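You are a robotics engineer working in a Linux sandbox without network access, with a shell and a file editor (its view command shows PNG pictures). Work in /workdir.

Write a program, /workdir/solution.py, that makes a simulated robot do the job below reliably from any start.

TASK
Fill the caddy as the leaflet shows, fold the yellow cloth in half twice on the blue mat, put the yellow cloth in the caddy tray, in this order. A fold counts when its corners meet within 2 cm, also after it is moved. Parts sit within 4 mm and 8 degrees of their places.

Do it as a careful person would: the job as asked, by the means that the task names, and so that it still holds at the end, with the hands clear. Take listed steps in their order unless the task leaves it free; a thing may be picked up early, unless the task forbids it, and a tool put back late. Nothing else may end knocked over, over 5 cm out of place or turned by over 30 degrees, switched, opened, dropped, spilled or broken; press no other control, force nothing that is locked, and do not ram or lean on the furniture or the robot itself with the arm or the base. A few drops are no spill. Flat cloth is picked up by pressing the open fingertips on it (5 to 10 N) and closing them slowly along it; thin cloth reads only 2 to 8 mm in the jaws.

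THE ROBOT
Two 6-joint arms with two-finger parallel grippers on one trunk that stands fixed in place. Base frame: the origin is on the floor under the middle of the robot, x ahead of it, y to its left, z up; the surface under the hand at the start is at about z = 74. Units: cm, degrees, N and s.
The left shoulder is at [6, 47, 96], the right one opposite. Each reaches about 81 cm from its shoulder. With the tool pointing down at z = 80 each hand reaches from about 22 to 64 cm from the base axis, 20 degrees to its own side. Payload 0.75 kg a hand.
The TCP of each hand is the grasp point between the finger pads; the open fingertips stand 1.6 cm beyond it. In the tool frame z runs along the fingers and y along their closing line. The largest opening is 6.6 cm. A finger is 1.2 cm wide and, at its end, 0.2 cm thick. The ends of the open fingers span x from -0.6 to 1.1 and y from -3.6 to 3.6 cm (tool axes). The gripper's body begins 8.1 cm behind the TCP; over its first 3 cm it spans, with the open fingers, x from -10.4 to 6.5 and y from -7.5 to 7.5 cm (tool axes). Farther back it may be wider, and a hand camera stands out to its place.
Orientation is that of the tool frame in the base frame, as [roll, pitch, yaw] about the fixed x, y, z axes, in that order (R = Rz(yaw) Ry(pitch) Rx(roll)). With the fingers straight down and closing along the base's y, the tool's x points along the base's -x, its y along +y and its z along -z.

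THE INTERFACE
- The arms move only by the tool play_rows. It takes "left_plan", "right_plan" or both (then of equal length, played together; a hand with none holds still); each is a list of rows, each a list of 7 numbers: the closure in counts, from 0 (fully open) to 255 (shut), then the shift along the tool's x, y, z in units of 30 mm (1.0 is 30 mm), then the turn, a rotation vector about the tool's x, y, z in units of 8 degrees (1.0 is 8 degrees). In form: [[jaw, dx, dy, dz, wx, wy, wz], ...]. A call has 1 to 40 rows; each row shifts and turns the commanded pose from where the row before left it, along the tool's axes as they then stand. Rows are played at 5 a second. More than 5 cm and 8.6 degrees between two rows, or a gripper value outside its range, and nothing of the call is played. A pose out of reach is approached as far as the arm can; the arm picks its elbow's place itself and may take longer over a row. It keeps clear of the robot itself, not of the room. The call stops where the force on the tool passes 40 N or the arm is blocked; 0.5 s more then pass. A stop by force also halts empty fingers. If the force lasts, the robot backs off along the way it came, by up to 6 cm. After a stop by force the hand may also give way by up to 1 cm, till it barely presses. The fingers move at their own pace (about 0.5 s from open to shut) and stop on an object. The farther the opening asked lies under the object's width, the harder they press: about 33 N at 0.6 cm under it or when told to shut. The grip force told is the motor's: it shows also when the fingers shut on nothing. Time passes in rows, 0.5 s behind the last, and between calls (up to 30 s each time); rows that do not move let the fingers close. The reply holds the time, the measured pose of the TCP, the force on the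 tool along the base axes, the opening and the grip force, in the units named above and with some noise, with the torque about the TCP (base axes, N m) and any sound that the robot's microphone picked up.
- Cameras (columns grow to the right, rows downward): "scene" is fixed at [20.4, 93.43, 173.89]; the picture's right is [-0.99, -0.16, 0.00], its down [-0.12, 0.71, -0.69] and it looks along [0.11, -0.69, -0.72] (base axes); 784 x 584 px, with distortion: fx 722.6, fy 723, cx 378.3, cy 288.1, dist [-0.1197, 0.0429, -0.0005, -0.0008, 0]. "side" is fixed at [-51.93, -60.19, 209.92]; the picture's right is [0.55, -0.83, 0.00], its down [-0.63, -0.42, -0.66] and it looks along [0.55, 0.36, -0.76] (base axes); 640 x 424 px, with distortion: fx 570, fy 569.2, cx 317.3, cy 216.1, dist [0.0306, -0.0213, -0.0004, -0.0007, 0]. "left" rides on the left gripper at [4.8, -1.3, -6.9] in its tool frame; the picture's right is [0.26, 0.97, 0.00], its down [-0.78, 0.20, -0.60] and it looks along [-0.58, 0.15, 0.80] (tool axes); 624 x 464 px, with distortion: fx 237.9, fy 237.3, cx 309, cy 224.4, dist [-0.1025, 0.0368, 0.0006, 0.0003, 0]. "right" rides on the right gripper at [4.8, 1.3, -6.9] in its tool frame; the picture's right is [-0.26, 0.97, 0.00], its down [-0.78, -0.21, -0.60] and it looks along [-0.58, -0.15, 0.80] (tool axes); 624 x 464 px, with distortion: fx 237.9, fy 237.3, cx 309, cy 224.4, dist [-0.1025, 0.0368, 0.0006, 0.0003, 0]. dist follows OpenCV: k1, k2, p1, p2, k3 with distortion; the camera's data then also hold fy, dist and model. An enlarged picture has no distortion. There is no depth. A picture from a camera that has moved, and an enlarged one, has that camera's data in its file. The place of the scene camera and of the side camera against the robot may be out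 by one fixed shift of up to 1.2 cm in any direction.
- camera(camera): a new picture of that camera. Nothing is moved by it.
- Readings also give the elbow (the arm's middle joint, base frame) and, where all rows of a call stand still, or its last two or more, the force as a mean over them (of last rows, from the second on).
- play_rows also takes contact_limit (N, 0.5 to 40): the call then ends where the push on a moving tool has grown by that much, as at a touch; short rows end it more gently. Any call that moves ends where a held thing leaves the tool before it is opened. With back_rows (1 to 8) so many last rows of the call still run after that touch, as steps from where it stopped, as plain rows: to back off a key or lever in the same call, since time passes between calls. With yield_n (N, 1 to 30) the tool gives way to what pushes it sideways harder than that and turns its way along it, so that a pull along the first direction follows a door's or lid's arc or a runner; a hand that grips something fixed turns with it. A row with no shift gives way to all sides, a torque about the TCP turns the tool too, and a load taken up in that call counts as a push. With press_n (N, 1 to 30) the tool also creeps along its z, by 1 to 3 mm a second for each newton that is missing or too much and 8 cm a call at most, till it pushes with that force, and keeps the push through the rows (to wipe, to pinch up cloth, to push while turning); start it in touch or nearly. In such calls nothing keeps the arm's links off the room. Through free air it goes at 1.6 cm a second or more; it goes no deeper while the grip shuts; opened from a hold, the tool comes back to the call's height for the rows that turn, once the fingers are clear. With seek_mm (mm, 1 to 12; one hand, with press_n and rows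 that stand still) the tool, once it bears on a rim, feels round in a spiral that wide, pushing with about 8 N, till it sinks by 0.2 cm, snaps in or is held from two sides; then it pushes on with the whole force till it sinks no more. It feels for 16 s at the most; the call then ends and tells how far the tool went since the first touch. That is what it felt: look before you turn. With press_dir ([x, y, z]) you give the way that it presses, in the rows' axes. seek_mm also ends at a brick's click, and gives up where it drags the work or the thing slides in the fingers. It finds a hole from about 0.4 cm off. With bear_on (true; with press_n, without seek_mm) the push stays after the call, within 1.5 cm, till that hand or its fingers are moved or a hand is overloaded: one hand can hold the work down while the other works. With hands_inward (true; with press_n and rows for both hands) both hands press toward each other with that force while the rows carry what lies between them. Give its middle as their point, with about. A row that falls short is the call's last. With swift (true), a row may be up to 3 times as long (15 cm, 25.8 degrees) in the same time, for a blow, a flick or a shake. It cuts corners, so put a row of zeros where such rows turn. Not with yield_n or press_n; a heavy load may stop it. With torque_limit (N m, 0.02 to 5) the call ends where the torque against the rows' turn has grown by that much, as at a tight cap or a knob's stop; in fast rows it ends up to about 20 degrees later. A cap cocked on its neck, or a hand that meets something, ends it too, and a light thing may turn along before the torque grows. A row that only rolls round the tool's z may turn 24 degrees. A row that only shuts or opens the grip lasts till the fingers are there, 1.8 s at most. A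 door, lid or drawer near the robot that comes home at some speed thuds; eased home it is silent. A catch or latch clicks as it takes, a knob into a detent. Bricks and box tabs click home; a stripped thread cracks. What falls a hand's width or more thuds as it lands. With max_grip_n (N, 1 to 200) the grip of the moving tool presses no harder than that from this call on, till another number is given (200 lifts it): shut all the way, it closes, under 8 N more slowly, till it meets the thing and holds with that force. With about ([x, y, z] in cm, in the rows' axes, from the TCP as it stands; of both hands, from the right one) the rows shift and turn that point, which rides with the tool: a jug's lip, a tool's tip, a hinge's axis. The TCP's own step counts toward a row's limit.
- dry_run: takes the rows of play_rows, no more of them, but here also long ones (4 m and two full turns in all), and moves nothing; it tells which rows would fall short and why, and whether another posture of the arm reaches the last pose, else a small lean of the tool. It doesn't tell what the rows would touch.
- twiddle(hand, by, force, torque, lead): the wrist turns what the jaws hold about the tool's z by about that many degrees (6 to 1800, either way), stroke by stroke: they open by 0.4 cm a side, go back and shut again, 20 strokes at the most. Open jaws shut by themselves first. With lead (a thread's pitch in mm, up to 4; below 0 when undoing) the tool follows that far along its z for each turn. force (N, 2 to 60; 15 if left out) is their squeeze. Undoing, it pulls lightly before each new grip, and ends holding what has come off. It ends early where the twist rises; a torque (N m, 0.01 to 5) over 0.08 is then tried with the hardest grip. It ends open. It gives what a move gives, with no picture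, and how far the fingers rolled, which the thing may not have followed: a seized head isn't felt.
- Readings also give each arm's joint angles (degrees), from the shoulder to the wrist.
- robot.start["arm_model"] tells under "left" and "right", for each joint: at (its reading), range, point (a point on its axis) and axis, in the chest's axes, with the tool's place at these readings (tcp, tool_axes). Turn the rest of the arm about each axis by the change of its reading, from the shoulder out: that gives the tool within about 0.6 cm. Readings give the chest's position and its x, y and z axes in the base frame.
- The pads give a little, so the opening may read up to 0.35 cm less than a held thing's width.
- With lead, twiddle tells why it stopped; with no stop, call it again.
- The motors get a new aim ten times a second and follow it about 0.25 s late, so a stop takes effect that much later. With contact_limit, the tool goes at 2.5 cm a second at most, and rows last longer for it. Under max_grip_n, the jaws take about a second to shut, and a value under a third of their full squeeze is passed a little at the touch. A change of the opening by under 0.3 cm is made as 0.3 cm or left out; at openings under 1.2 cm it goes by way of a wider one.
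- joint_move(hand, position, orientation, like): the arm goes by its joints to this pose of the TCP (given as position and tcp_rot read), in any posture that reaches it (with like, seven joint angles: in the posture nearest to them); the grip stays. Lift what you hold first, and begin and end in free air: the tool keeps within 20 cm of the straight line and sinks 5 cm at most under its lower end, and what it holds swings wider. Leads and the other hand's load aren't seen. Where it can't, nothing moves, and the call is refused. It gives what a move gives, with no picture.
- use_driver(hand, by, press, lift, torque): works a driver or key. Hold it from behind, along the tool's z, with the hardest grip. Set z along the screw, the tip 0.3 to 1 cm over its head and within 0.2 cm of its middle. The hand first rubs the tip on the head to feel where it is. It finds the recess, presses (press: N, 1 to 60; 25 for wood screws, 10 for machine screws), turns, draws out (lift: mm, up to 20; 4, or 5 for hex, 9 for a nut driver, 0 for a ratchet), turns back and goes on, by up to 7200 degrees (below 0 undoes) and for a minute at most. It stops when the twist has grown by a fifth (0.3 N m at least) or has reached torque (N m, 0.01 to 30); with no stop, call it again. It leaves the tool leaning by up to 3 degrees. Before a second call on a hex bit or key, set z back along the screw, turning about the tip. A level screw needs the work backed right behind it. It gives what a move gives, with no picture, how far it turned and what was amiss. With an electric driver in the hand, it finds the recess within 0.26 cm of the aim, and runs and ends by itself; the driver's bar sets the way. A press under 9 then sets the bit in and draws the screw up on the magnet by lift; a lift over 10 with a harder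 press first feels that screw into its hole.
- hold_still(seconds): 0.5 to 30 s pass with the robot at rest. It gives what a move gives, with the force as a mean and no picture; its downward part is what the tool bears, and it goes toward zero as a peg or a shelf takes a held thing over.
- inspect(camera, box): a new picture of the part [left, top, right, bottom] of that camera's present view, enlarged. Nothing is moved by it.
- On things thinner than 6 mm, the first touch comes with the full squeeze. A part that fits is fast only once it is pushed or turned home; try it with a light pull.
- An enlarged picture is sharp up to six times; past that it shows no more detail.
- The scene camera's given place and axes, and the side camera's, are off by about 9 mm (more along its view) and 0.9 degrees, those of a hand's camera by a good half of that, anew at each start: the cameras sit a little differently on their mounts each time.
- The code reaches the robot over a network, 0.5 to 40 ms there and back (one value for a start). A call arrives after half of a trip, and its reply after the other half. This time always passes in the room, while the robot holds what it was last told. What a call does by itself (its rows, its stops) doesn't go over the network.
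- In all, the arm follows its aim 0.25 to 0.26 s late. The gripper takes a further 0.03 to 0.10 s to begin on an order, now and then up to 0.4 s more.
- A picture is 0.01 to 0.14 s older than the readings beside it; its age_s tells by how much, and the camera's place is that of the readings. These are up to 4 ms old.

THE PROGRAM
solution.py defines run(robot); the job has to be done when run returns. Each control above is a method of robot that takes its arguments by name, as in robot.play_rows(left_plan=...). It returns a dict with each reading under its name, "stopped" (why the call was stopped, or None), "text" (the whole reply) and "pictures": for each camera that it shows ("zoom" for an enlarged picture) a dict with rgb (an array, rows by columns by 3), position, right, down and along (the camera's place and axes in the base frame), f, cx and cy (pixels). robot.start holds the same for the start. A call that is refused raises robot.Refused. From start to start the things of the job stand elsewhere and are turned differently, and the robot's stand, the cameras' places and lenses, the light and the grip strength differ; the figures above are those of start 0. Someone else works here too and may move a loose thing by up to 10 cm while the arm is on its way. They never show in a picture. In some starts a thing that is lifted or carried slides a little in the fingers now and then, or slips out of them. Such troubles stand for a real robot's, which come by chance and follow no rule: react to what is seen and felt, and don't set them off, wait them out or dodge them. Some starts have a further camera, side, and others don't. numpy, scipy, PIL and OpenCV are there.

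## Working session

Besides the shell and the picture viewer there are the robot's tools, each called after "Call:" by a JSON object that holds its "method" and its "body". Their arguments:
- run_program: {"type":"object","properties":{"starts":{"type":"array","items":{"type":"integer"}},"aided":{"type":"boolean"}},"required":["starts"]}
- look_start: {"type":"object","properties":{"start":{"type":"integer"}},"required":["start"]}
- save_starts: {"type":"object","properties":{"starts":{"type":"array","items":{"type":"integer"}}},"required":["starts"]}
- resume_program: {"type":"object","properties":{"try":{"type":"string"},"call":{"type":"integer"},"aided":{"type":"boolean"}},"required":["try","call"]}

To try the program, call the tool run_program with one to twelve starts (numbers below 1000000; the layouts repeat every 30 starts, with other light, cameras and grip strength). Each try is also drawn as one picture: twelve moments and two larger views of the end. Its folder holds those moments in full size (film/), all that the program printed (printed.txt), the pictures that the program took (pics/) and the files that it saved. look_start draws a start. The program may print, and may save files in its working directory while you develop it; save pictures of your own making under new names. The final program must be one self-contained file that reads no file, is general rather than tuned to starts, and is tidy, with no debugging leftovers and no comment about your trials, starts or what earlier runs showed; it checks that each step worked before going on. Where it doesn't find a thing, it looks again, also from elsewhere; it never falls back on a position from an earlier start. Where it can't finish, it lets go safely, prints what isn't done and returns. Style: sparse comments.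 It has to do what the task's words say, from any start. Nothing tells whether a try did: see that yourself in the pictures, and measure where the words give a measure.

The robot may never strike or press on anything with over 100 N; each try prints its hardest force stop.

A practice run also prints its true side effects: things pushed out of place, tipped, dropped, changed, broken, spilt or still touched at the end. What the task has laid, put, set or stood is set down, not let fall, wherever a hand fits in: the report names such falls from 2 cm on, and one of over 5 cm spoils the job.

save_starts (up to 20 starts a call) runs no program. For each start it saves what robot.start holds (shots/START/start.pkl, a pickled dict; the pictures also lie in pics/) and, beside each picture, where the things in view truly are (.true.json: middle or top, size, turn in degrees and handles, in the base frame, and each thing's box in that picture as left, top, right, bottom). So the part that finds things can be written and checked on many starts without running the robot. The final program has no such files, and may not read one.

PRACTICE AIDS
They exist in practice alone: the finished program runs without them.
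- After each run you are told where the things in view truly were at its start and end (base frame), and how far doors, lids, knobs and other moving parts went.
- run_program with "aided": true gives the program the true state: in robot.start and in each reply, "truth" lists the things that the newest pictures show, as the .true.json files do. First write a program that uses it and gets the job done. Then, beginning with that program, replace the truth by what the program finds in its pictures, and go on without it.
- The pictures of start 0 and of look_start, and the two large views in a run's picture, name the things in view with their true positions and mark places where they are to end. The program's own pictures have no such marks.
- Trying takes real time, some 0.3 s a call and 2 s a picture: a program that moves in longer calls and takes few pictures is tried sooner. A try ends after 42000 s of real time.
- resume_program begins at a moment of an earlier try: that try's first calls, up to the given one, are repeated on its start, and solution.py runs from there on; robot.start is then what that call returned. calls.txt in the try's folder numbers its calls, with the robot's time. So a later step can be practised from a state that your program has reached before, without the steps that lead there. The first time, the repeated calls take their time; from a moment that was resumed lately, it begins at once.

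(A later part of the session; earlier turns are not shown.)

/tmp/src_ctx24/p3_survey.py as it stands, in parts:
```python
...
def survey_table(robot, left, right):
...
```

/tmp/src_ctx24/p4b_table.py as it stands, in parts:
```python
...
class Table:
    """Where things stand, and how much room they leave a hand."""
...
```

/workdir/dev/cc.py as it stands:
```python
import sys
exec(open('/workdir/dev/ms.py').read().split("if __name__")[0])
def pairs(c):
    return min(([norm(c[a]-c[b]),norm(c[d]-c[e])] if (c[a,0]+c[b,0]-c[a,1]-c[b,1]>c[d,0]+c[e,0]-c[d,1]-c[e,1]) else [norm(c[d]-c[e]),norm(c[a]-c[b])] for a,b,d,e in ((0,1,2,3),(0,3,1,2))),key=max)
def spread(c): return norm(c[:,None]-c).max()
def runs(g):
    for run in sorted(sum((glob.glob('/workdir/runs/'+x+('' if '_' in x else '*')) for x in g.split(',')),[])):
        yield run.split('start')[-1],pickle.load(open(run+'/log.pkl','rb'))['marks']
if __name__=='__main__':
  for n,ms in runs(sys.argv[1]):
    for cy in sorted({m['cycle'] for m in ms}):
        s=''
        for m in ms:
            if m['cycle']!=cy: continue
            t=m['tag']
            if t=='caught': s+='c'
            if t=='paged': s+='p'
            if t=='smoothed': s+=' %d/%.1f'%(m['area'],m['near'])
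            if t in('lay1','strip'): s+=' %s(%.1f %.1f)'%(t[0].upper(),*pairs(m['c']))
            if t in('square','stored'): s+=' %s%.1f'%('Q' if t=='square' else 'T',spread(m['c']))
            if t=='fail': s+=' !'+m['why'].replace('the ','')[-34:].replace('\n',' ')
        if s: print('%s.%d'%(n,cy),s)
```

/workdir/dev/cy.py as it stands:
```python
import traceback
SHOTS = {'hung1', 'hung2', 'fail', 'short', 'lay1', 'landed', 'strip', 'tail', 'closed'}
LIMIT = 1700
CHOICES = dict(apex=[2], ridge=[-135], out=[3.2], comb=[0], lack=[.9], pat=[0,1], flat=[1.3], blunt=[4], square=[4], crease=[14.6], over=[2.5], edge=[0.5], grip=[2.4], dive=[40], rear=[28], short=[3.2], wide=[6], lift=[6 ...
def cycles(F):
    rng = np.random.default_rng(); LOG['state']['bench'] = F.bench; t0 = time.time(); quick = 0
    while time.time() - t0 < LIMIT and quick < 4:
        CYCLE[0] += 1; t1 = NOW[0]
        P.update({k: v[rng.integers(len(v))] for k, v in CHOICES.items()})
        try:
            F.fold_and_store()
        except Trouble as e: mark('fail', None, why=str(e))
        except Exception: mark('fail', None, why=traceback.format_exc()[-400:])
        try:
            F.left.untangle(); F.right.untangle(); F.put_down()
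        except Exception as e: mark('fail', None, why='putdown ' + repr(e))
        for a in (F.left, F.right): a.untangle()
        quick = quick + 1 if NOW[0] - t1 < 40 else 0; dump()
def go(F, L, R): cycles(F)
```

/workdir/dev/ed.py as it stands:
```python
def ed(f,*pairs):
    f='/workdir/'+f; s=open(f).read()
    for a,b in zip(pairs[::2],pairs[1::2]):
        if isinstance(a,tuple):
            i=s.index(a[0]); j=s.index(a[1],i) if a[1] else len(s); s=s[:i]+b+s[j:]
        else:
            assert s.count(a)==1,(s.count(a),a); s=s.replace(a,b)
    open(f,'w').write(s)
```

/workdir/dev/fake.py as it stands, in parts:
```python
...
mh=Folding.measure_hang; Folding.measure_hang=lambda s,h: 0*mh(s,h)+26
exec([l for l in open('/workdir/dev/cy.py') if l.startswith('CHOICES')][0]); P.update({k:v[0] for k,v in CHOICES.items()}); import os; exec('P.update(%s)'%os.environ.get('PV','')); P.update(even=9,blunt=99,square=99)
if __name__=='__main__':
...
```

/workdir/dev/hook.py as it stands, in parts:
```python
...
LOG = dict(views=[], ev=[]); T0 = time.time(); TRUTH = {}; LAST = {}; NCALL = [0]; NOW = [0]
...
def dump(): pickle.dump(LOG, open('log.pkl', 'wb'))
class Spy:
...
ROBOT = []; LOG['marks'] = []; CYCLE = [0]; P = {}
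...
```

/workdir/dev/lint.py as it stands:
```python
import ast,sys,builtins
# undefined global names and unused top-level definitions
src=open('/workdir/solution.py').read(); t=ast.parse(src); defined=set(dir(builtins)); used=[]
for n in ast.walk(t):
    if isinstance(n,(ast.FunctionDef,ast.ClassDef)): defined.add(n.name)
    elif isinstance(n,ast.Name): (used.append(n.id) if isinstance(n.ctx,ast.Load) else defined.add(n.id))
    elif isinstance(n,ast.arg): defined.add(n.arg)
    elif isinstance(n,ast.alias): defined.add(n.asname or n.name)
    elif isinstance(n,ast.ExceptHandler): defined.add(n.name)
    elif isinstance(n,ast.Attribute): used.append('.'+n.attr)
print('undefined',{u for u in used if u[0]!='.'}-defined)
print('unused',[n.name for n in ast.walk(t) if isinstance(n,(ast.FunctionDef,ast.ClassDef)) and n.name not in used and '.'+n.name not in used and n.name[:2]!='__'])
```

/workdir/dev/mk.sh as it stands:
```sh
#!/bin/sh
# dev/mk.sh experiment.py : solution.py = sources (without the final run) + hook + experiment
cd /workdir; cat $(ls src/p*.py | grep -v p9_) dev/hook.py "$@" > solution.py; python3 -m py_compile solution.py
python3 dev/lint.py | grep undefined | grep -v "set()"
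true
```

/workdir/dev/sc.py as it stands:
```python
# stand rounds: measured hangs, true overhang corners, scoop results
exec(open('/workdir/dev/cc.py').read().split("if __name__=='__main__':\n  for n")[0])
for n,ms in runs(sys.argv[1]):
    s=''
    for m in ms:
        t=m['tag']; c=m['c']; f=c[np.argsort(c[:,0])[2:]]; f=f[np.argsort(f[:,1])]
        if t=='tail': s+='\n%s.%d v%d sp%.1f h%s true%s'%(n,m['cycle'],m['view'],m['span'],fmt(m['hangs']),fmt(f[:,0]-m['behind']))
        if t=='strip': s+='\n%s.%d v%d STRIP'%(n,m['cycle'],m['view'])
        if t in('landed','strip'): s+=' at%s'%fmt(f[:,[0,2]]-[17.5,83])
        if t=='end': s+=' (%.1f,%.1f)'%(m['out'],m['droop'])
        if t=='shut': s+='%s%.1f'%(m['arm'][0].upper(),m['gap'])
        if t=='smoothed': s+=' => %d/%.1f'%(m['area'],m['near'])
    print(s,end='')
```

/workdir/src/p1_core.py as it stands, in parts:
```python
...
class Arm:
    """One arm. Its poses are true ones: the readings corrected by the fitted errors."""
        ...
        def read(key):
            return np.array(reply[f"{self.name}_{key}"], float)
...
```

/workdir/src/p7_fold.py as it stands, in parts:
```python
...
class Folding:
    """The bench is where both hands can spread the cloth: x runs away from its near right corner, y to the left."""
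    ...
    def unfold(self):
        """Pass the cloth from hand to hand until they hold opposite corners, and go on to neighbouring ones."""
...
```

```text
truly, at the end (base frame, cm): air duster middle [67.5, -5.1, 80.3], turned 125.0 degrees; putty pot middle [68.3, -10.5, 77.2], turned -27.0 degrees; screen spray middle [69.3, -15.1, 79.7], turned 30.0 degrees; swab tube middle [69.9, -19.3, 78.4], turned 146.0 degrees; keyboard brush middle [70.6, -23.1, 78.2], turned -51.0 degrees; yellow cloth middle [56.0, 23.4, 76.4], its own corners [[46.8, 25.6, 75.9], [49.8, 22.4, 74.5], [61.0, 13.8, 74.3], [55.2, 33.3, 74.3]], 23% lying open; blue mat top [49.1, 19.9, 74.2], turned -77.0 degrees; caddy tray top [55.8, -16.0, 74.4], turned -80.0 degrees; caddy middle [58.7, -15.5, 75.5], turned -80.0 degrees; white spares box right side middle [39.5, 61.0, 74.1], turned to 0.0 degrees (shut 90.0, open 0.0); paste carton middle [48.0, 54.5, 75.1], turned 7.0 degrees; white spares box inner wall middle [22.6, 69.8, 74.1], turned to 0.0 degrees (shut 90.0, open 0.0); white spares box front wall middle [27.4, 70.9, 74.1], turned to -0.0 degrees (shut 90.0, open 0.0); white spares box right back ear middle [48.8, 63.1, 74.1], turned to 0.0 degrees (shut 90.0, open 0.0); white spares box middle [36.8, 73.0, 74.1], turned -77.0 degrees; leaflet middle [87.7, 4.7, 87.3], turned -72.0 degrees
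truly, parts that move: white spares box right front ear turns from 90 (shut) to 0 (open) degrees: -0 at the start, -0 to -0 on the way, -0 at the end; white spares box right side turns from 90 (shut) to 0 (open) degrees: 0 at the start, 0 to 0 on the way, 0 at the end; white spares box right lid wing turns from 90 (shut) to 0 (open) degrees: 0 at the start, 0 to 0 on the way, 0 at the end; white spares box right back ear turns from 90 (shut) to 0 (open) degrees: 0 at the start, 0 to 0 on the way, 0 at the end; white spares box wall top turns from 90 (shut) to 0 (open) degrees: -0 at the start, -0 to -0 on the way, -0 at the end; white spares box front wall turns from 90 (shut) to 0 (open) degrees: -0 at the start, -0 to -0 on the way, -0 at the end; white spares box inner wall turns from 90 (shut) to 0 (open) degrees: 0 at the start, 0 to 0 on the way, 0 at the end; white spares box back wall turns from 90 (shut) to 0 (open) degrees: -0 at the start, -0 to -0 on the way, -0 at the end
find_brink(arm) for arm in (right, left)}
                        ~~~~~~~~~~~~~~~^^^^^
  File "solution.py", line 1838, in find_brink
    view = self.survey_stand(arm)
  File "solution.py", line 1831, in survey_stand
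    arm.swing(flat_hold(placed(EDGE, [5, 15 * arm.side, STAND_TOP + 20]), 0, 90, 0, 0, arm.side))
              ~~~~~~~~~^^^^^^^^^^^^^^^^^^^^^^^^^^^^^^^^^^^^^^^^^^^^^^^^^^^^^^^^^^^^^^^^^^^^^^^^^
  File "solution.py", line 1359, in flat_hold
    dive = np.interp(pitch, (25, 90, 180), (P['dive'], 0, -P['rear']))
                                            ~^^^^^^^^
KeyError: 'dive'

t 362.7 462

start 140: the program ran to its end; ended at 299 s after 199 calls; force stops 0; side effects: none; picture: runs/136_start140/film.png
truly, at the start (base frame, cm): air duster middle [35.7, -24.6, 79.9], turned -168.0 degrees; putty pot middle [32.3, -34.0, 76.8], turned 2.0 degrees; screen spray middle [33.6, -47.2, 79.3], turned -149.0 degrees; swab tube middle [34.5, -18.5, 78.0], turned 20.0 degrees; keyboard brush middle [31.7, -42.0, 77.8], turned -128.0 degrees; yellow cloth middle [49.1, 0.5, 76.3], its own corners [[39.1, -1.0, 74.9], [44.5, -3.0, 74.3], [57.3, -6.6, 74.3], [45.6, 6.9, 75.6]], 22% lying open; blue mat top [46.2, 3.7, 74.2], turned -86.0 degrees; caddy tray top [50.5, -31.1, 74.4], turned -86.0 degrees; caddy middle [53.5, -30.9, 75.5], turned -86.0 degrees; fan carton middle [38.5, 36.8, 75.2], turned -79.0 degrees
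truly, at the end (base frame, cm): air duster middle [62.6, -22.9, 80.3], turned 158.0 degrees; putty pot middle [62.8, -28.4, 77.2], turned 72.0 degrees; screen spray middle [63.3, -33.2, 79.7], turned -34.0 degrees; swab tube middle [63.5, -37.4, 78.4], turned 65.0 degrees; keyboard brush middle [63.9, -41.3, 78.2], turned -42.0 degrees; yellow cloth middle [49.1, 0.5, 76.3], its own corners [[39.1, -1.0, 74.9], [44.5, -3.0, 74.3], [57.3, -6.6, 74.3], [45.6, 6.9, 75.6]], 22% lying open; blue mat top [46.2, 3.7, 74.2], turned -86.0 degrees; caddy tray top [49.8, -32.5, 74.4], turned -86.0 degrees; caddy middle [52.8, -32.3, 75.5], turned -86.0 degrees; white spares box right front ear middle [33.3, 45.1, 74.1], turned to -0.0 degrees (shut 90.0, open 0.0); white spares box wall top middle [30.2, 57.3, 74.1], turned to -0.0 degrees (shut 90.0, open 0.0); white spares box inner wall middle [27.8, 57.1, 74.1], turned to 0.0 degrees (shut 90.0, open 0.0); white spares box front wall middle [32.7, 57.4, 74.1], turned to -0.0 degrees (shut 90.0, open 0.0); fan carton middle [38.5, 36.8, 75.2], turned -79.0 degrees; white spares box right side middle [43.0, 45.8, 74.1], turned to 0.0 degrees (shut 90.0, open 0.0); white spares box middle [42.2, 58.0, 74.1], turned -86.0 degrees
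truly, parts that move: white spares box right front ear turns from 90 (shut) to 0 (open) degrees: -0 at the start, -0 to -0 on the way, -0 at the end; white spares box right side turns from 90 (shut) to 0 (open) degrees: 0 at the start, 0 to 0 on the way, 0 at the end; white spares box right back ear turns from 90 (shut) to 0 (open) degrees: 0 at the start, 0 to 0 on the way, 0 at the end; white spares box right lid wing turns from 90 (shut) to 0 (open) degrees: 0 at the start, 0 to 0 on the way, 0 at the end; white spares box front wall turns from 90 (shut) to 0 (open) degrees: -0 at the start, -0 to -0 on the way, -0 at the end; white spares box inner wall turns from 90 (shut) to 0 (open) degrees: 0 at the start, 0 to 0 on the way, 0 at the end; white spares box back wall turns from 90 (shut) to 0 (open) degrees: -0 at the start, -0 to -0 on the way, -0 at the end; white spares box wall top turns from 90 (shut) to 0 (open) degrees: -0 at the start, -0 to -0 on the way, -0 at the end
find_brink(arm) for arm in (right, left)}
                        ~~~~~~~~~~~~~~~^^^^^
  File "solution.py", line 1838, in find_brink
    view = self.survey_stand(arm)
  File "solution.py", line 1831, in survey_stand
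    arm.swing(flat_hold(placed(EDGE, [5, 15 * arm.side, STAND_TOP + 20]), 0, 90, 0, 0, arm.side))
              ~~~~~~~~~^^^^^^^^^^^^^^^^^^^^^^^^^^^^^^^^^^^^^^^^^^^^^^^^^^^^^^^^^^^^^^^^^^^^^^^^^
  File "solution.py", line 1359, in flat_hold
    dive = np.interp(pitch, (25, 90, 180), (P['dive'], 0, -P['rear']))
                                            ~^^^^^^^^
KeyError: 'dive'

t 299.3 382

start 141: the program ran to its end; ended at 519 s after 326 calls; force stops 1, the hardest at 41 N; side effects: none; picture: runs/136_start141/film.png
truly, at the start (base frame, cm): air duster middle [29.9, -1.8, 79.9], turned 139.0 degrees; putty pot middle [30.7, -13.2, 76.8], turned -93.0 degrees; screen spray middle [38.4, -19.9, 79.3], turned -66.0 degrees; swab tube middle [30.4, -19.0, 78.0], turned 112.0 degrees; keyboard brush middle [26.1, -8.2, 77.8], turned 67.0 degrees; yellow cloth middle [39.9, 32.0, 76.0], its own corners [[29.0, 28.3, 74.8], [35.2, 28.1, 74.3], [47.2, 24.7, 74.3], [39.9, 38.9, 77.2]], 29% lying open; blue mat top [42.4, 31.0, 74.2], turned -87.0 degrees; caddy tray top [46.4, -3.8, 74.4], turned -87.0 degrees; caddy middle [49.4, -3.7, 75.5], turned -87.0 degrees
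truly, at the end (base frame, cm): air duster middle [57.9, 2.5, 80.3], turned 166.0 degrees; putty pot middle [58.3, -2.8, 77.2], turned 93.0 degrees; screen spray middle [58.6, -7.7, 79.7], turned -90.0 degrees; swab tube middle [59.0, -11.9, 78.4], turned 130.0 degrees; keyboard brush middle [59.3, -15.7, 78.2], turned 20.0 degrees; yellow cloth middle [39.9, 32.0, 76.0], its own corners [[29.0, 28.3, 74.8], [35.2, 28.1, 74.3], [47.2, 24.7, 74.3], [39.9, 38.9, 77.2]], 29% lying open; blue mat top [42.4, 31.0, 74.2], turned -87.0 degrees; caddy tray top [45.1, -7.0, 74.4], turned -86.0 degrees; caddy middle [48.1, -6.8, 75.5], turned -86.0 degrees; fan carton middle [35.0, 64.1, 75.2], turned -80.0 degrees; paste carton middle [46.9, 65.3, 75.1], turned -3.0 degrees
truly, parts that move: white spares box right front ear turns from 90 (shut) to 0 (open) degrees: -0 at the start, -0 to -0 on the way, -0 at the end; white spares box right side turns from 90 (shut) to 0 (open) degrees: 0 at the start, 0 to 0 on the way, 0 at the end; white spares box right lid wing turns from 90 (shut) to 0 (open) degrees: 0 at the start, 0 to 0 on the way, 0 at the end; white spares box right back ear turns from 90 (shut) to 0 (open) degrees: 0 at the start, 0 to 0 on the way, 0 at the end
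find_brink(arm) for arm in (right, left)}
                        ~~~~~~~~~~~~~~~^^^^^
  File "solution.py", line 1838, in find_brink
    view = self.survey_stand(arm)
  File "solution.py", line 1831, in survey_stand
    arm.swing(flat_hold(placed(EDGE, [5, 15 * arm.side, STAND_TOP + 20]), 0, 90, 0, 0, arm.side))
              ~~~~~~~~~^^^^^^^^^^^^^^^^^^^^^^^^^^^^^^^^^^^^^^^^^^^^^^^^^^^^^^^^^^^^^^^^^^^^^^^^^
  File "solution.py", line 1359, in flat_hold
    dive = np.interp(pitch, (25, 90, 180), (P['dive'], 0, -P['rear']))
                                            ~^^^^^^^^
KeyError: 'dive'

t 519.0 588

start 148: the program ran to its end; ended at 341 s after 224 calls; force stops 0; side effects: none; picture: runs/136_start148/film.png
truly, at the start (base frame, cm): air duster middle [40.6, 4.7, 79.9], turned 163.0 degrees; putty pot middle [31.5, -13.9, 76.8], turned 180.0 degrees; screen spray middle [37.8, -17.7, 79.3], turned 122.0 degrees; swab tube middle [35.3, 0.0, 78.0], turned -108.0 degrees; keyboard brush middle [40.1, -6.1, 77.8], turned -96.0 degrees; yellow cloth middle [61.1, 35.5, 76.1], its own corners [[50.3, 36.9, 75.3], [54.7, 33.1, 74.3], [67.8, 27.2, 74.3], [67.8, 46.5, 77.9]], 28% lying open; blue mat top [59.4, 29.1, 74.2], turned -101.0 degrees; caddy tray top [54.7, -5.7, 74.4], turned -101.0 degrees; caddy middle [57.6, -6.2, 75.5], turned -101.0 degrees
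truly, at the end (base frame, cm): air duster middle [64.9, -4.2, 80.3], turned 60.0 degrees; putty pot middle [63.8, -9.5, 77.2], turned -91.0 degrees; screen spray middle [62.7, -14.2, 79.7], turned 112.0 degrees; swab tube middle [61.8, -18.3, 78.4], turned -120.0 degrees; keyboard brush middle [60.9, -22.0, 78.2], turned -15.0 degrees; yellow cloth middle [61.1, 35.5, 76.1], its own corners [[50.3, 36.9, 75.3], [54.7, 33.1, 74.3], [67.8, 27.2, 74.3], [67.8, 46.5, 77.9]], 28% lying open; blue mat top [59.4, 29.1, 74.2], turned -101.0 degrees; caddy tray top [49.9, -9.6, 74.4], turned -103.0 degrees; caddy middle [52.9, -10.3, 75.5], turned -103.0 degrees
truly, parts that move: white spares box right front ear turns from 90 (shut) to 0 (open) degrees: -0 at the start, -0 to -0 on the way, -0 at the end; white spares box right side turns from 90 (shut) to 0 (open) degrees: 0 at the start, 0 to 0 on the way, 0 at the end; white spares box right back ear turns from 90 (shut) to 0 (open) degrees: 0 at the start, 0 to 0 on the way, 0 at the end; white spares box right lid wing turns from 90 (shut) to 0 (open) degrees: 0 at the start, 0 to 0 on the way, 0 at the end; white spares box front wall turns from 90 (shut) to 0 (open) degrees: -0 at the start, -0 to -0 on the way, -0 at the end
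find_brink(arm) for arm in (right, left)}
                        ~~~~~~~~~~~~~~~^^^^^
  File "solution.py", line 1838, in find_brink
    view = self.survey_stand(arm)
  File "solution.py", line 1831, in survey_stand
    arm.swing(flat_hold(placed(EDGE, [5, 15 * arm.side, STAND_TOP + 20]), 0, 90, 0, 0, arm.side))
              ~~~~~~~~~^^^^^^^^^^^^^^^^^^^^^^^^^^^^^^^^^^^^^^^^^^^^^^^^^^^^^^^^^^^^^^^^^^^^^^^^^
  File "solution.py", line 1359, in flat_hold
    dive = np.interp(pitch, (25, 90, 180), (P['dive'], 0, -P['rear']))
                                            ~^^^^^^^^
KeyError: 'dive'

t 341.2 429

start 149: the program ran to its end; ended at 313 s after 206 calls; force stops 0; side effects: none; picture: runs/136_start149/film.png
truly, at the start (base frame, cm): air duster middle [28.9, -9.0, 79.9], turned -76.0 degrees; putty pot middle [31.5, -18.4, 76.8], turned 123.0 degrees; screen spray middle [34.2, -28.0, 79.3], turned -165.0 degrees; swab tube middle [24.1, -13.1, 78.0], turned -136.0 degrees; keyboard brush middle [42.9, -28.9, 77.8], turned -133.0 degrees; yellow cloth middle [41.2, 26.8, 76.4], its own corners [[31.8, 26.5, 74.4], [37.7, 25.1, 74.3], [49.1, 18.6, 74.3], [37.8, 37.9, 74.3]], 20% lying open; blue mat top [35.2, 23.2, 74.2], turned -77.0 degrees; caddy tray top [45.3, -10.4, 74.4], turned -77.0 degrees; caddy middle [48.2, -9.7, 75.5], turned -77.0 degrees; leaflet middle [73.4, 13.4, 87.3], turned -68.0 degrees
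truly, at the end (base frame, cm): air duster middle [55.5, 0.1, 80.3], turned -33.0 degrees; putty pot middle [56.7, -5.3, 77.2], turned 160.0 degrees; screen spray middle [57.8, -9.9, 79.7], turned -135.0 degrees; swab tube middle [58.5, -14.2, 78.4], turned 144.0 degrees; keyboard brush middle [59.3, -17.9, 78.2], turned -71.0 degrees; yellow cloth middle [41.2, 26.8, 76.4], its own corners [[31.8, 26.5, 74.4], [37.7, 25.1, 74.3], [49.1, 18.6, 74.3], [37.8, 37.9, 74.3]], 20% lying open; blue mat top [35.2, 23.2, 74.2], turned -77.0 degrees; caddy tray top [44.2, -11.1, 74.4], turned -78.0 degrees; caddy middle [47.2, -10.5, 75.5], turned -78.0 degrees; fan carton middle [22.0, 54.5, 75.2], turned -70.0 degrees; paste carton middle [33.6, 57.7, 75.1], turned 7.0 degrees; white spares box right side middle [25.0, 64.1, 74.1], turned to 0.0 degrees (shut 90.0, open 0.0); white spares box right back ear middle [34.2, 66.3, 74.1], turned to 0.0 degrees (shut 90.0, open 0.0); white spares box right front ear middle [15.5, 61.8, 74.1], turned to -0.0 degrees (shut 90.0, open 0.0); white spares box right lid wing middle [43.2, 69.5, 74.1], turned to 0.0 degrees (shut 90.0, open 0.0); white spares box middle [22.1, 76.1, 74.1], turned -77.0 degrees
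truly, parts that move: white spares box right front ear turns from 90 (shut) to 0 (open) degrees: -0 at the start, -0 to -0 on the way, -0 at the end; white spares box right side turns from 90 (shut) to 0 (open) degrees: 0 at the start, 0 to 0 on the way, 0 at the end; white spares box back wall turns from 90 (shut) to 0 (open) degrees: -0 at the start, -0 to -0 on the way, -0 at the end; white spares box lid turns from 90 (shut) to 0 (open) degrees: 0 at the start, 0 to 0 on the way, 0 at the end; white spares box right lid wing turns from 90 (shut) to 0 (open) degrees: 0 at the start, 0 to 0 on the way, 0 at the end; white spares box right back ear turns from 90 (shut) to 0 (open) degrees: 0 at the start, 0 to 0 on the way, 0 at the end; white spares box front wall turns from 90 (shut) to 0 (open) degrees: -0 at the start, -0 to -0 on the way, -0 at the end
find_brink(arm) for arm in (right, left)}
                        ~~~~~~~~~~~~~~~^^^^^
  File "solution.py", line 1838, in find_brink
    view = self.survey_stand(arm)
  File "solution.py", line 1831, in survey_stand
    arm.swing(flat_hold(placed(EDGE, [5, 15 * arm.side, STAND_TOP + 20]), 0, 90, 0, 0, arm.side))
              ~~~~~~~~~^^^^^^^^^^^^^^^^^^^^^^^^^^^^^^^^^^^^^^^^^^^^^^^^^^^^^^^^^^^^^^^^^^^^^^^^^
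  File "solution.py", line 1359, in flat_hold
    dive = np.interp(pitch, (25, 90, 180), (P['dive'], 0, -P['rear']))
                                            ~^^^^^^^^
KeyError: 'dive'

t 313.2 387

start 150: the program ran to its end; ended at 307 s after 203 calls; force stops 0; side effects: none; picture: runs/136_start150/film.png
truly, at the start (base frame, cm): air duster middle [32.5, -5.3, 79.9], turned -26.0 degrees; putty pot middle [27.5, -19.3, 76.8], turned 145.0 degrees; screen spray middle [33.4, -12.1, 79.3], turned 169.0 degrees; swab tube middle [28.5, -10.8, 78.0], turned -97.0 degrees; keyboard brush middle [26.7, -27.7, 77.8], turned -112.0 degrees; yellow cloth middle [53.8, 16.8, 76.0], its own corners [[41.8, 19.5, 75.6], [45.9, 15.8, 74.3], [55.4, 5.0, 74.3], [58.7, 21.7, 77.6]], 29% lying open; blue mat top [50.5, 17.5, 74.2], turned -100.0 degrees; caddy tray top [46.5, -17.3, 74.4], turned -100.0 degrees; caddy middle [49.5, -17.8, 75.5], turned -100.0 degrees; leaflet middle [77.9, -18.1, 87.3], turned -106.0 degrees
truly, at the end (base frame, cm): air duster middle [60.5, -13.0, 80.3], turned -86.0 degrees; putty pot middle [59.4, -18.3, 77.2], turned 111.0 degrees; screen spray middle [58.2, -23.0, 79.7], turned -129.0 degrees; swab tube middle [57.4, -27.3, 78.4], turned -74.0 degrees; keyboard brush middle [56.6, -31.1, 78.2], turned -149.0 degrees; yellow cloth middle [53.8, 16.8, 76.0], its own corners [[41.8, 19.5, 75.6], [45.9, 15.8, 74.3], [55.4, 5.0, 74.3], [58.7, 21.7, 77.6]], 29% lying open; blue mat top [50.5, 17.5, 74.2], turned -100.0 degrees; caddy tray top [45.5, -18.7, 74.4], turned -102.0 degrees; caddy middle [48.4, -19.3, 75.5], turned -102.0 degrees; leaflet middle [77.9, -18.1, 87.3], turned -106.0 degrees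; fan carton middle [50.7, 51.4, 75.2], turned -93.0 degrees; white spares box right front ear middle [47.6, 60.8, 74.1], turned to -0.0 degrees (shut 90.0, open 0.0); white spares box right side middle [57.3, 59.1, 74.1], turned to 0.0 degrees (shut 90.0, open 0.0); white spares box inner wall middle [45.0, 73.7, 74.1], turned to 0.0 degrees (shut 90.0, open 0.0); white spares box wall top middle [47.5, 73.3, 74.1], turned to -0.0 degrees (shut 90.0, open 0.0)
truly, parts that move: white spares box right front ear turns from 90 (shut) to 0 (open) degrees: -0 at the start, -0 to -0 on the way, -0 at the end; white spares box right side turns from 90 (shut) to 0 (open) degrees: 0 at the start, 0 to 0 on the way, 0 at the end; white spares box right back ear turns from 90 (shut) to 0 (open) degrees: 0 at the start, 0 to 0 on the way, 0 at the end; white spares box right lid wing turns from 90 (shut) to 0 (open) degrees: 0 at the start, 0 to 0 on the way, 0 at the end; white spares box inner wall turns from 90 (shut) to 0 (open) degrees: 0 at the start, 0 to 0 on the way, 0 at the end; white spares box wall top turns from 90 (shut) to 0 (open) degrees: -0 at the start, -0 to -0 on the way, -0 at the end; white spares box front wall turns from 90 (shut) to 0 (open) degrees: -0 at the start, -0 to -0 on the way, -0 at the end
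find_brink(arm) for arm in (right, left)}
                        ~~~~~~~~~~~~~~~^^^^^
  File "solution.py", line 1838, in find_brink
    view = self.survey_stand(arm)
  File "solution.py", line 1831, in survey_stand
    arm.swing(flat_hold(placed(EDGE, [5, 15 * arm.side, STAND_TOP + 20]), 0, 90, 0, 0, arm.side))
              ~~~~~~~~~^^^^^^^^^^^^^^^^^^^^^^^^^^^^^^^^^^^^^^^^^^^^^^^^^^^^^^^^^^^^^^^^^^^^^^^^^
  File "solution.py", line 1359, in flat_hold
    dive = np.interp(pitch, (25, 90, 180), (P['dive'], 0, -P['rear']))
                                            ~^^^^^^^^
KeyError: 'dive'

t 306.8 389

start 154: the program ran to its end; ended at 403 s after 244 calls; force stops 0; side effects: none; picture: runs/136_start154/film.png
truly, at the start (base frame, cm): air duster middle [30.9, 6.4, 79.9], turned -169.0 degrees; putty pot middle [33.5, -8.3, 76.8], turned -43.0 degrees; screen spray middle [32.1, -14.6, 79.3], turned -85.0 degrees; swab tube middle [24.3, 12.5, 78.0], turned -15.0 degrees; keyboard brush middle [29.7, -1.9, 77.8], turned 179.0 degrees; yellow cloth middle [47.7, 37.2, 76.3], its own corners [[36.9, 38.8, 75.5], [40.6, 37.3, 74.3], [51.1, 27.3, 74.3], [47.4, 45.8, 75.0]], 25% lying open; blue mat top [40.6, 37.5, 74.2], turned -82.0 degrees; caddy tray top [47.7, 3.1, 74.4], turned -82.0 degrees; caddy middle [50.7, 3.6, 75.5], turned -82.0 degrees
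truly, at the end (base frame, cm): air duster middle [58.9, 6.4, 80.3], turned -140.0 degrees; putty pot middle [60.0, 1.3, 77.2], turned 62.0 degrees; screen spray middle [61.0, -3.5, 79.7], turned -64.0 degrees; swab tube middle [61.8, -7.7, 78.4], turned -89.0 degrees; keyboard brush middle [62.6, -11.5, 78.2], turned 164.0 degrees; yellow cloth middle [47.7, 37.2, 76.3], its own corners [[36.9, 38.8, 75.5], [40.6, 37.3, 74.3], [51.1, 27.3, 74.3], [47.4, 45.8, 75.0]], 25% lying open; blue mat top [40.6, 37.5, 74.2], turned -82.0 degrees; caddy tray top [47.5, -4.7, 74.4], turned -78.0 degrees; caddy middle [50.4, -4.1, 75.5], turned -78.0 degrees; fan carton middle [30.3, 69.8, 75.2], turned -75.0 degrees; paste carton middle [42.1, 72.0, 75.1], turned 2.0 degrees; leaflet middle [79.0, 13.8, 87.3], turned -75.0 degrees; white spares box right front ear middle [24.5, 77.7, 74.1], turned to -0.0 degrees (shut 90.0, open 0.0); white spares box right side middle [34.1, 79.1, 74.1], turned to 0.0 degrees (shut 90.0, open 0.0)
truly, parts that move: white spares box right front ear turns from 90 (shut) to 0 (open) degrees: -0 at the start, -0 to -0 on the way, -0 at the end; white spares box right side turns from 90 (shut) to 0 (open) degrees: 0 at the start, 0 to 0 on the way, 0 at the end; white spares box right lid wing turns from 90 (shut) to 0 (open) degrees: 0 at the start, 0 to 0 on the way, 0 at the end; white spares box right back ear turns from 90 (shut) to 0 (open) degrees: 0 at the start, 0 to 0 on the way, 0 at the end; white spares box inner wall turns from 90 (shut) to 0 (open) degrees: 0 at the start, 0 to 0 on the way, 0 at the end; white spares box wall top turns from 90 (shut) to 0 (open) degrees: -0 at the start, -0 to -0 on the way, -0 at the end; white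 spares box front wall turns from 90 (shut) to 0 (open) degrees: -0 at the start, -0 to -0 on the way, -0 at the end
find_brink(arm) for arm in (right, left)}
                        ~~~~~~~~~~~~~~~^^^^^
  File "solution.py", line 1838, in find_brink
    view = self.survey_stand(arm)
  File "solution.py", line 1831, in survey_stand
    arm.swing(flat_hold(placed(EDGE, [5, 15 * arm.side, STAND_TOP + 20]), 0, 90, 0, 0, arm.side))
              ~~~~~~~~~^^^^^^^^^^^^^^^^^^^^^^^^^^^^^^^^^^^^^^^^^^^^^^^^^^^^^^^^^^^^^^^^^^^^^^^^^
  File "solution.py", line 1359, in flat_hold
    dive = np.interp(pitch, (25, 90, 180), (P['dive'], 0, -P['rear']))
                                            ~^^^^^^^^
KeyError: 'dive'

t 402.9 478

start 158: the program ran to its end; ended at 397 s after 268 calls; force stops 0; side effects: none; picture: runs/136_start158/film.png
truly, at the start (base frame, cm): air duster middle [28.9, 11.2, 79.9], turned -105.0 degrees; putty pot middle [24.7, -6.8, 76.8], turned -75.0 degrees; screen spray middle [31.2, -12.2, 79.3], turned -167.0 degrees; swab tube middle [28.7, 5.0, 78.0], turned -26.0 degrees; keyboard brush middle [26.8, 0.4, 77.8], turned -142.0 degrees; yellow cloth middle [45.0, 35.7, 76.0], its own corners [[33.6, 37.0, 74.7], [38.2, 33.6, 74.3], [49.9, 26.6, 74.3], [51.3, 46.8, 77.8]], 29% lying open; blue mat top [46.5, 36.4, 74.2], turned -100.0 degrees; caddy tray top [42.3, 1.6, 74.4], turned -100.0 degrees; caddy middle [45.3, 1.0, 75.5], turned -100.0 degrees
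truly, at the end (base frame, cm): air duster middle [53.2, 1.8, 80.3], turned -84.0 degrees; putty pot middle [52.4, -3.6, 77.2], turned -175.0 degrees; screen spray middle [51.6, -8.3, 79.7], turned -176.0 degrees; swab tube middle [51.0, -12.6, 78.4], turned -19.0 degrees; keyboard brush middle [50.3, -16.3, 78.2], turned 153.0 degrees; yellow cloth middle [45.0, 35.7, 76.0], its own corners [[33.6, 37.0, 74.7], [38.2, 33.6, 74.3], [49.9, 26.6, 74.3], [51.3, 46.8, 77.8]], 29% lying open; blue mat top [46.5, 36.4, 74.2], turned -100.0 degrees; caddy tray top [38.6, -4.6, 74.4], turned -99.0 degrees; caddy middle [41.6, -5.1, 75.5], turned -99.0 degrees; fan carton middle [47.0, 70.3, 75.2], turned -93.0 degrees
truly, parts that move: white spares box right front ear turns from 90 (shut) to 0 (open) degrees: -0 at the start, -0 to -0 on the way, -0 at the end; white spares box right side turns from 90 (shut) to 0 (open) degrees: 0 at the start, 0 to 0 on the way, 0 at the end; white spares box right lid wing turns from 90 (shut) to 0 (open) degrees: 0 at the start, 0 to 0 on the way, 0 at the end; white spares box right back ear turns from 90 (shut) to 0 (open) degrees: 0 at the start, 0 to 0 on the way, 0 at the end; white spares box lid turns from 90 (shut) to 0 (open) degrees: 0 at the start, 0 to 0 on the way, 0 at the end; white spares box inner wall turns from 90 (shut) to 0 (open) degrees: 0 at the start, 0 to 0 on the way, 0 at the end; white spares box wall top turns from 90 (shut) to 0 (open) degrees: -0 at the start, -0 to -0 on the way, -0 at the end; white spares box front wall turns from 90 (shut) to 0 (open) degrees: -0 at the start, -0 to -0 on the way, -0 at the end
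find_brink(arm) for arm in (right, left)}
                        ~~~~~~~~~~~~~~~^^^^^
  File "solution.py", line 1838, in find_brink
    view = self.survey_stand(arm)
  File "solution.py", line 1831, in survey_stand
    arm.swing(flat_hold(placed(EDGE, [5, 15 * arm.side, STAND_TOP + 20]), 0, 90, 0, 0, arm.side))
              ~~~~~~~~~^^^^^^^^^^^^^^^^^^^^^^^^^^^^^^^^^^^^^^^^^^^^^^^^^^^^^^^^^^^^^^^^^^^^^^^^^
  File "solution.py", line 1359, in flat_hold
    dive = np.interp(pitch, (25, 90, 180), (P['dive'], 0, -P['rear']))
                                            ~^^^^^^^^
KeyError: 'dive'

t 397.0 487

start 173: the program ran to its end; ended at 317 s after 216 calls; force stops 0; side effects: none; picture: runs/136_start173/film.png
truly, at the start (base frame, cm): air duster middle [30.3, -11.2, 79.9], turned 129.0 degrees; putty pot middle [30.6, -30.8, 76.8], turned 172.0 degrees; screen spray middle [34.1, -36.9, 79.3], turned -57.0 degrees; swab tube middle [23.8, -13.3, 78.0], turned 5.0 degrees; keyboard brush middle [30.5, -21.3, 77.8], turned 1.0 degrees; yellow cloth middle [45.4, 8.2, 76.4], its own corners [[37.2, 12.5, 77.4], [40.2, 7.2, 74.3], [52.4, -0.6, 74.3], [43.5, 14.7, 74.3]], 20% lying open; blue mat top [39.5, 12.9, 74.2], turned -80.0 degrees; caddy tray top [47.4, -21.2, 74.4], turned -80.0 degrees; caddy middle [50.4, -20.7, 75.5], turned -80.0 degrees
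truly, at the end (base frame, cm): air duster middle [59.1, -12.3, 80.3], turned 104.0 degrees; putty pot middle [59.8, -17.7, 77.2], turned -96.0 degrees; screen spray middle [60.5, -22.4, 79.7], turned -3.0 degrees; swab tube middle [61.1, -26.7, 78.4], turned 91.0 degrees; keyboard brush middle [61.6, -30.6, 78.2], turned 43.0 degrees; yellow cloth middle [45.4, 8.2, 76.4], its own corners [[37.2, 12.5, 77.4], [40.2, 7.2, 74.3], [52.4, -0.6, 74.3], [43.5, 14.7, 74.3]], 20% lying open; blue mat top [39.5, 12.9, 74.2], turned -80.0 degrees; caddy tray top [46.9, -22.7, 74.4], turned -82.0 degrees; caddy middle [49.9, -22.3, 75.5], turned -82.0 degrees; fan carton middle [28.3, 45.0, 75.2], turned -73.0 degrees; white spares box right side middle [31.9, 54.4, 74.1], turned to 0.0 degrees (shut 90.0, open 0.0); paste carton middle [40.1, 47.5, 75.1], turned 4.0 degrees; white spares box right front ear middle [22.3, 52.8, 74.1], turned to -0.0 degrees (shut 90.0, open 0.0); white spares box right back ear middle [41.3, 56.1, 74.1], turned to 0.0 degrees (shut 90.0, open 0.0); white spares box middle [29.8, 66.6, 74.1], turned -80.0 degrees; white spares box front wall middle [20.4, 64.9, 74.1], turned to -0.0 degrees (shut 90.0, open 0.0)
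truly, parts that move: white spares box right side turns from 90 (shut) to 0 (open) degrees: 0 at the start, 0 to 0 on the way, 0 at the end; white spares box right front ear turns from 90 (shut) to 0 (open) degrees: -0 at the start, -0 to -0 on the way, -0 at the end; white spares box right lid wing turns from 90 (shut) to 0 (open) degrees: 0 at the start, 0 to 0 on the way, 0 at the end; white spares box right back ear turns from 90 (shut) to 0 (open) degrees: 0 at the start, 0 to 0 on the way, 0 at the end; white spares box front wall turns from 90 (shut) to 0 (open) degrees: -0 at the start, -0 to -0 on the way, -0 at the end; white spares box inner wall turns from 90 (shut) to 0 (open) degrees: 0 at the start, 0 to 0 on the way, 0 at the end; white spares box back wall turns from 90 (shut) to 0 (open) degrees: -0 at the start, -0 to -0 on the way, -0 at the end; white spares box wall top turns from 90 (shut) to 0 (open) degrees: -0 at the start, -0 to -0 on the way, -0 at the end
find_brink(arm) for arm in (right, left)}
                        ~~~~~~~~~~~~~~~^^^^^
  File "solution.py", line 1838, in find_brink
    view = self.survey_stand(arm)
  File "solution.py", line 1831, in survey_stand
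    arm.swing(flat_hold(placed(EDGE, [5, 15 * arm.side, STAND_TOP + 20]), 0, 90, 0, 0, arm.side))
              ~~~~~~~~~^^^^^^^^^^^^^^^^^^^^^^^^^^^^^^^^^^^^^^^^^^^^^^^^^^^^^^^^^^^^^^^^^^^^^^^^^
  File "solution.py", line 1359, in flat_hold
    dive = np.interp(pitch, (25, 90, 180), (P['dive'], 0, -P['rear']))
                                            ~^^^^^^^^
KeyError: 'dive'

t 316.9 402
```

```bash
cd /workdir && python3 - <<'E'
exec(open('dev/ed.py').read())
ed('dev/cy.py',"def cycles(F):","P.update({k: v[0] for k, v in CHOICES.items()}) if 'P' in dir() else 0\ndef cycles(F):")
ed('dev/sc.py',"m['arm'][0]","(m.get('hand') or m['arm'])[0]","s+=' at%s'","s+=' H'*int(m['P'].get('heel',0))+' at%s'")
ed('dev/cc.py',"if t=='paged': s+='p'","if t=='paged': s+='p'\n            if t=='closed': s+='x'\n            if t=='landed': s+='r'")
E
cat > dev/y2.py <<'E'
import traceback
def run(robot):
    robot = Spy(robot); L, R = Arm(robot, 'left'), Arm(robot, 'right'); ROBOT[:] = robot, L, R
    try:
        s = survey_table(robot, L, R); table = Table(s)
        LOG['state'] = dict(L=L.error, R=R.error, mat=s.mat, caddy=s.caddy, bal=(L.balance, R.balance))
        F = Folding(table); F.unfold()
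    except Exception: print(traceback.format_exc()[-600:])
    finally: dump(); print('t', NOW[0], round(time.time() - T0))
E
dev/mk.sh dev/cy.py dev/y2.py; grep -v TEXT runs/136_start141/log.txt | grep -E "STOP|trouble|identify|plan" | cut -c1-200 | head -30
```

```text
[50 84 134] MARK identify 6.59 6.59 {'item': 'air duster', 'kind': 'S', 'place': array([30.04, -1.61, 74.  ,  0.  ,  0.  ,  1.  ]), 'true': array([29.9, -1.8, 79.9,  0. ])}
[50 84 135] MARK plan 6.59 6.59 {'item': 'air duster', 'hand': 'left', 'tilt': 24, 'room': 0.7799999999999999, 'steepest': 60}
[78 130 184] MARK identify 4.86 6.59 {'item': 'air duster', 'kind': 'W', 'place': array([58.82,  5.85, 74.4 ,  0.  ,  0.  ,  1.  ]), 'true': array([58.8,  5.6, 80.3,  0. ])}
[84 139 194] MARK identify 4.86 6.59 {'item': 'putty pot', 'kind': 'S', 'place': array([ 30.78, -13.09,  74.  ,   0.  ,   0.  ,   1.  ]), 'true': array([ 30.7, -13.2,  76.8,   0. ])}
[84 139 194] MARK plan 4.86 6.59 {'item': 'putty pot', 'hand': 'right', 'tilt': 0, 'room': 0.86, 'steepest': 68}
[91 153 205] STOP play_rows stopped in row 6 (right hand): the held thing left the tool; the commanded pose is now the measured one
[91 153 205] MARK trouble 4.86 0.00 {'why': 'the putty pot is not firmly in the hand', 'gap': array(0.)}
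[99 163 215] MARK identify 4.86 6.59 {'item': 'putty pot', 'kind': 'S', 'place': array([ 27.36, -15.1 ,  74.  ,   0.  ,   0.  ,   1.  ]), 'true': array([ 26.6, -15.5,  75.9,  90. ])}
[99 163 216] MARK plan 4.86 6.59 {'item': 'putty pot', 'hand': 'right', 'tilt': 0, 'room': 0.83, 'steepest': 68}
[105 174 225] STOP play_rows stopped in row 2 (right hand): the force on the tool passed its limit at 41 N (the readings are from after the stop); the commanded pose is now the measured one
[109 178 231] MARK trouble 4.86 0.00 {'why': 'the putty pot is not firmly in the hand', 'gap': array(0.)}
[117 189 243] MARK identify 4.86 6.56 {'item': 'putty pot', 'kind': 'S', 'place': array([ 30.66, -13.38,  74.  ,   0.  ,   0.  ,   1.  ]), 'true': array([ 30.6, -13.2,  75.9,  90. ])}
[117 189 244] MARK plan 4.86 6.56 {'item': 'putty pot', 'hand': 'right', 'tilt': 0, 'room': 0.86, 'steepest': 68}
[123 200 253] MARK trouble 4.86 0.00 {'why': 'the putty pot is not firmly in the hand', 'gap': array(0.)}
[131 210 262] MARK identify 4.86 6.59 {'item': 'putty pot', 'kind': 'S', 'place': array([30.28, -7.96, 74.  ,  0.  ,  0.  ,  1.  ]), 'true': array([30.1, -7.5, 75.9, 90. ])}
[131 210 263] MARK plan 4.86 6.59 {'item': 'putty pot', 'hand': 'right', 'tilt': 40, 'room': 0.5899999999999999, 'steepest': 60}
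[139 226 277] STOP play_rows stopped in row 1 (right hand): the held thing left the tool; the commanded pose is now the measured one
[139 226 277] MARK trouble 4.86 0.00 {'why': 'the putty pot is not firmly in the hand', 'gap': array(0.)}
[147 238 287] MARK identify 4.86 6.59 {'item': 'putty pot', 'kind': 'L', 'place': array([33.2 , -7.64, 75.9 , -0.99,  0.16, -0.  ]), 'true': array([30.4, -7.3, 75.9, 90. ])}
[147 238 290] MARK plan 4.86 6.59 {'item': 'putty pot', 'hand': 'left', 'tilt': -76, 'room': np.float64(-0.198393101956864), 'steepest': 132}
[166 278 325] MARK identify 5.28 6.59 {'item': 'putty pot', 'kind': 'L', 'place': array([46.45, -0.05, 76.3 , -0.98, -0.21, -0.  ]), 'true': array([43.6, -0.8, 76.3, 90. ])}
[166 278 326] MARK plan 5.28 6.59 {'item': 'putty pot', 'hand': 'left', 'tilt': 68, 'room': 0.5349999999999999, 'steepest': 68}
[186 323 367] MARK identify 5.28 6.59 {'item': 'putty pot', 'kind': 'S', 'place': array([44.29, -7.47, 74.4 ,  0.  ,  0.  ,  1.  ]), 'true': array([44.2, -7.6, 77.2,  0. ])}
[186 323 368] MARK plan 5.28 6.59 {'item': 'putty pot', 'hand': 'right', 'tilt': 40, 'room': 0.6666666666666667, 'steepest': 60}
[213 359 409] MARK identify 5.28 6.56 {'item': 'putty pot', 'kind': 'W', 'place': array([58.97,  0.12, 74.4 ,  0.  ,  0.  ,  1.  ]), 'true': array([59. ,  0.1, 77.2,  0. ])}
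[219 368 419] MARK identify 5.28 6.56 {'item': 'screen spray', 'kind': 'S', 'place': array([ 38.5 , -19.75,  74.  ,   0.  ,   0.  ,   1.  ]), 'true': array([ 38.4, -19.9,  79.3,   0. ])}
[219 368 419] MARK plan 5.28 6.56 {'item': 'screen spray', 'hand': 'right', 'tilt': 28, 'room': 0.72, 'steepest': 60}
[246 404 459] MARK identify 5.28 6.59 {'item': 'screen spray', 'kind': 'W', 'place': array([59.18, -4.81, 74.4 ,  0.  ,  0.  ,  1.  ]), 'true': array([59.1, -5. , 79.7,  0. ])}
[252 414 469] MARK identify 5.28 6.59 {'item': 'swab tube', 'kind': 'S', 'place': array([ 30.48, -18.91,  74.  ,   0.  ,   0.  ,   1.  ]), 'true': array([ 30.4, -19. ,  78. ,   0. ])}
[252 414 469] MARK plan 5.28 6.59 {'item': 'swab tube', 'hand': 'right', 'tilt': 20, 'room': 0.75, 'steepest': 60}
```

Call:
{"method": "run_program", "body": {"starts": [140], "aided": true}}

```text
start 140: the program ran to its end; ended at 212 s after 118 calls; force stops 0; side effects: screen cloth is still touched; picture: runs/137_start140/film.png
truly, at the start (base frame, cm): air duster middle [35.7, -24.6, 79.9], turned -168.0 degrees; putty pot middle [32.3, -34.0, 76.8], turned 2.0 degrees; screen spray middle [33.6, -47.2, 79.3], turned -149.0 degrees; swab tube middle [34.5, -18.5, 78.0], turned 20.0 degrees; keyboard brush middle [31.7, -42.0, 77.8], turned -128.0 degrees; yellow cloth middle [49.1, 0.5, 76.3], its own corners [[39.1, -1.0, 74.9], [44.5, -3.0, 74.3], [57.3, -6.6, 74.3], [45.6, 6.9, 75.6]], 22% lying open; blue mat top [46.2, 3.7, 74.2], turned -86.0 degrees; caddy tray top [50.5, -31.1, 74.4], turned -86.0 degrees; caddy middle [53.5, -30.9, 75.5], turned -86.0 degrees; fan carton middle [38.5, 36.8, 75.2], turned -79.0 degrees
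truly, at the end (base frame, cm): air duster middle [35.7, -24.6, 79.9], turned -168.0 degrees; putty pot middle [32.3, -34.0, 76.8], turned 2.0 degrees; screen spray middle [33.6, -47.2, 79.3], turned -149.0 degrees; swab tube middle [34.5, -18.5, 78.0], turned 20.0 degrees; keyboard brush middle [31.7, -42.0, 77.8], turned -128.0 degrees; yellow cloth middle [33.6, 11.7, 78.7], its own corners [[36.6, 28.3, 74.4], [48.5, 12.9, 74.3], [31.5, -8.7, 78.7], [34.9, 11.6, 88.7]], 44% lying open; blue mat top [46.2, 3.7, 74.2], turned -86.0 degrees; caddy tray top [50.5, -31.1, 74.4], turned -86.0 degrees; fan carton middle [38.5, 36.8, 75.2], turned -79.0 degrees; caddy middle [53.5, -30.9, 75.5], turned -86.0 degrees; paste carton middle [50.4, 38.0, 75.1], turned -2.0 degrees; white spares box right front ear middle [33.3, 45.1, 74.1], turned to -0.0 degrees (shut 90.0, open 0.0); white spares box right side middle [43.0, 45.8, 74.1], turned to 0.0 degrees (shut 90.0, open 0.0); white spares box right back ear middle [52.5, 46.4, 74.1], turned to 0.0 degrees (shut 90.0, open 0.0)
truly, parts that move: white spares box right front ear turns from 90 (shut) to 0 (open) degrees: -0 at the start, -0 to -0 on the way, -0 at the end; white spares box right side turns from 90 (shut) to 0 (open) degrees: 0 at the start, 0 to 0 on the way, 0 at the end; white spares box right back ear turns from 90 (shut) to 0 (open) degrees: 0 at the start, 0 to 0 on the way, 0 at the end; white spares box right lid wing turns from 90 (shut) to 0 (open) degrees: 0 at the start, 0 to 0 on the way, 0 at the end; white spares box front wall turns from 90 (shut) to 0 (open) degrees: -0 at the start, -0 to -0 on the way, -0 at the end; white spares box inner wall turns from 90 (shut) to 0 (open) degrees: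 0 at the start, 0 to 0 on the way, 0 at the end; white spares box back wall turns from 90 (shut) to 0 (open) degrees: -0 at the start, -0 to -0 on the way, -0 at the end; white spares box wall top turns from 90 (shut) to 0 (open) degrees: -0 at the start, -0 to -0 on the way, -0 at the end
t 212.3 484
```

```bash
cd /workdir && cat > dev/lg.sh <<'E'
#!/bin/sh
# lg.sh RUN_startN [from-call to-call]
sed 's/np.float64//g; s/array//g; s/\([0-9]\.[0-9][0-9]\)[0-9]*/\1/g; s/MARK //; s/out of reach, approached as far as the arm can: //; s/|.*//' /workdir/runs/$1/log.txt | tr -d "'()" | awk -F'[[ ]' -v a=${2:-0} -v b=${3:-99999} '/^\[/ && $2>=a && $2<=b' | cut -c1-${W:-170}
E
chmod +x dev/lg.sh; dev/lg.sh 137_start140
```

```text
[46 80 84] brink 6.60 6.60 {x: -0.39, step: np.float324.17}
[48 85 88] brink 6.60 6.60 {x: -0.5, step: np.float325.53}
[63 107 118] pressed 3.50 6.60 {aim: [[43.24, -0.81]]}
[65 112 142] pinched 0.14 6.60 {opening: 3.5, gap: [1.40]}
[72 125 181] length 0.14 6.60 {length: 34.83}
[79 135 210] tip 0.14 6.60 {tip: [33.92, -0.03, 97.36]}
[83 141 226] caught 0.14 0.17 {gap: 1.70}
[92 157 275] length 6.60 0.17 {length: 34.03}
[99 166 305] tip 6.60 0.17 {tip: [38.52, -4.93, 94.74]}
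[102 171 325] caught 0.14 0.17 {gap: 1.40}
[110 193 408] trail 6.54 0.17 {spot: [44.28, 12.99], wide: 9.16, far: 23.20}
[114 200 430] pressed 2.84 0.17 {aim: [[44.28, 12.99]]}
[116 210 474] pinched 0.19 0.17 {opening: 2.8, gap: [1.9]}
[118 212 484] paged 0.18 0.17 {}
```

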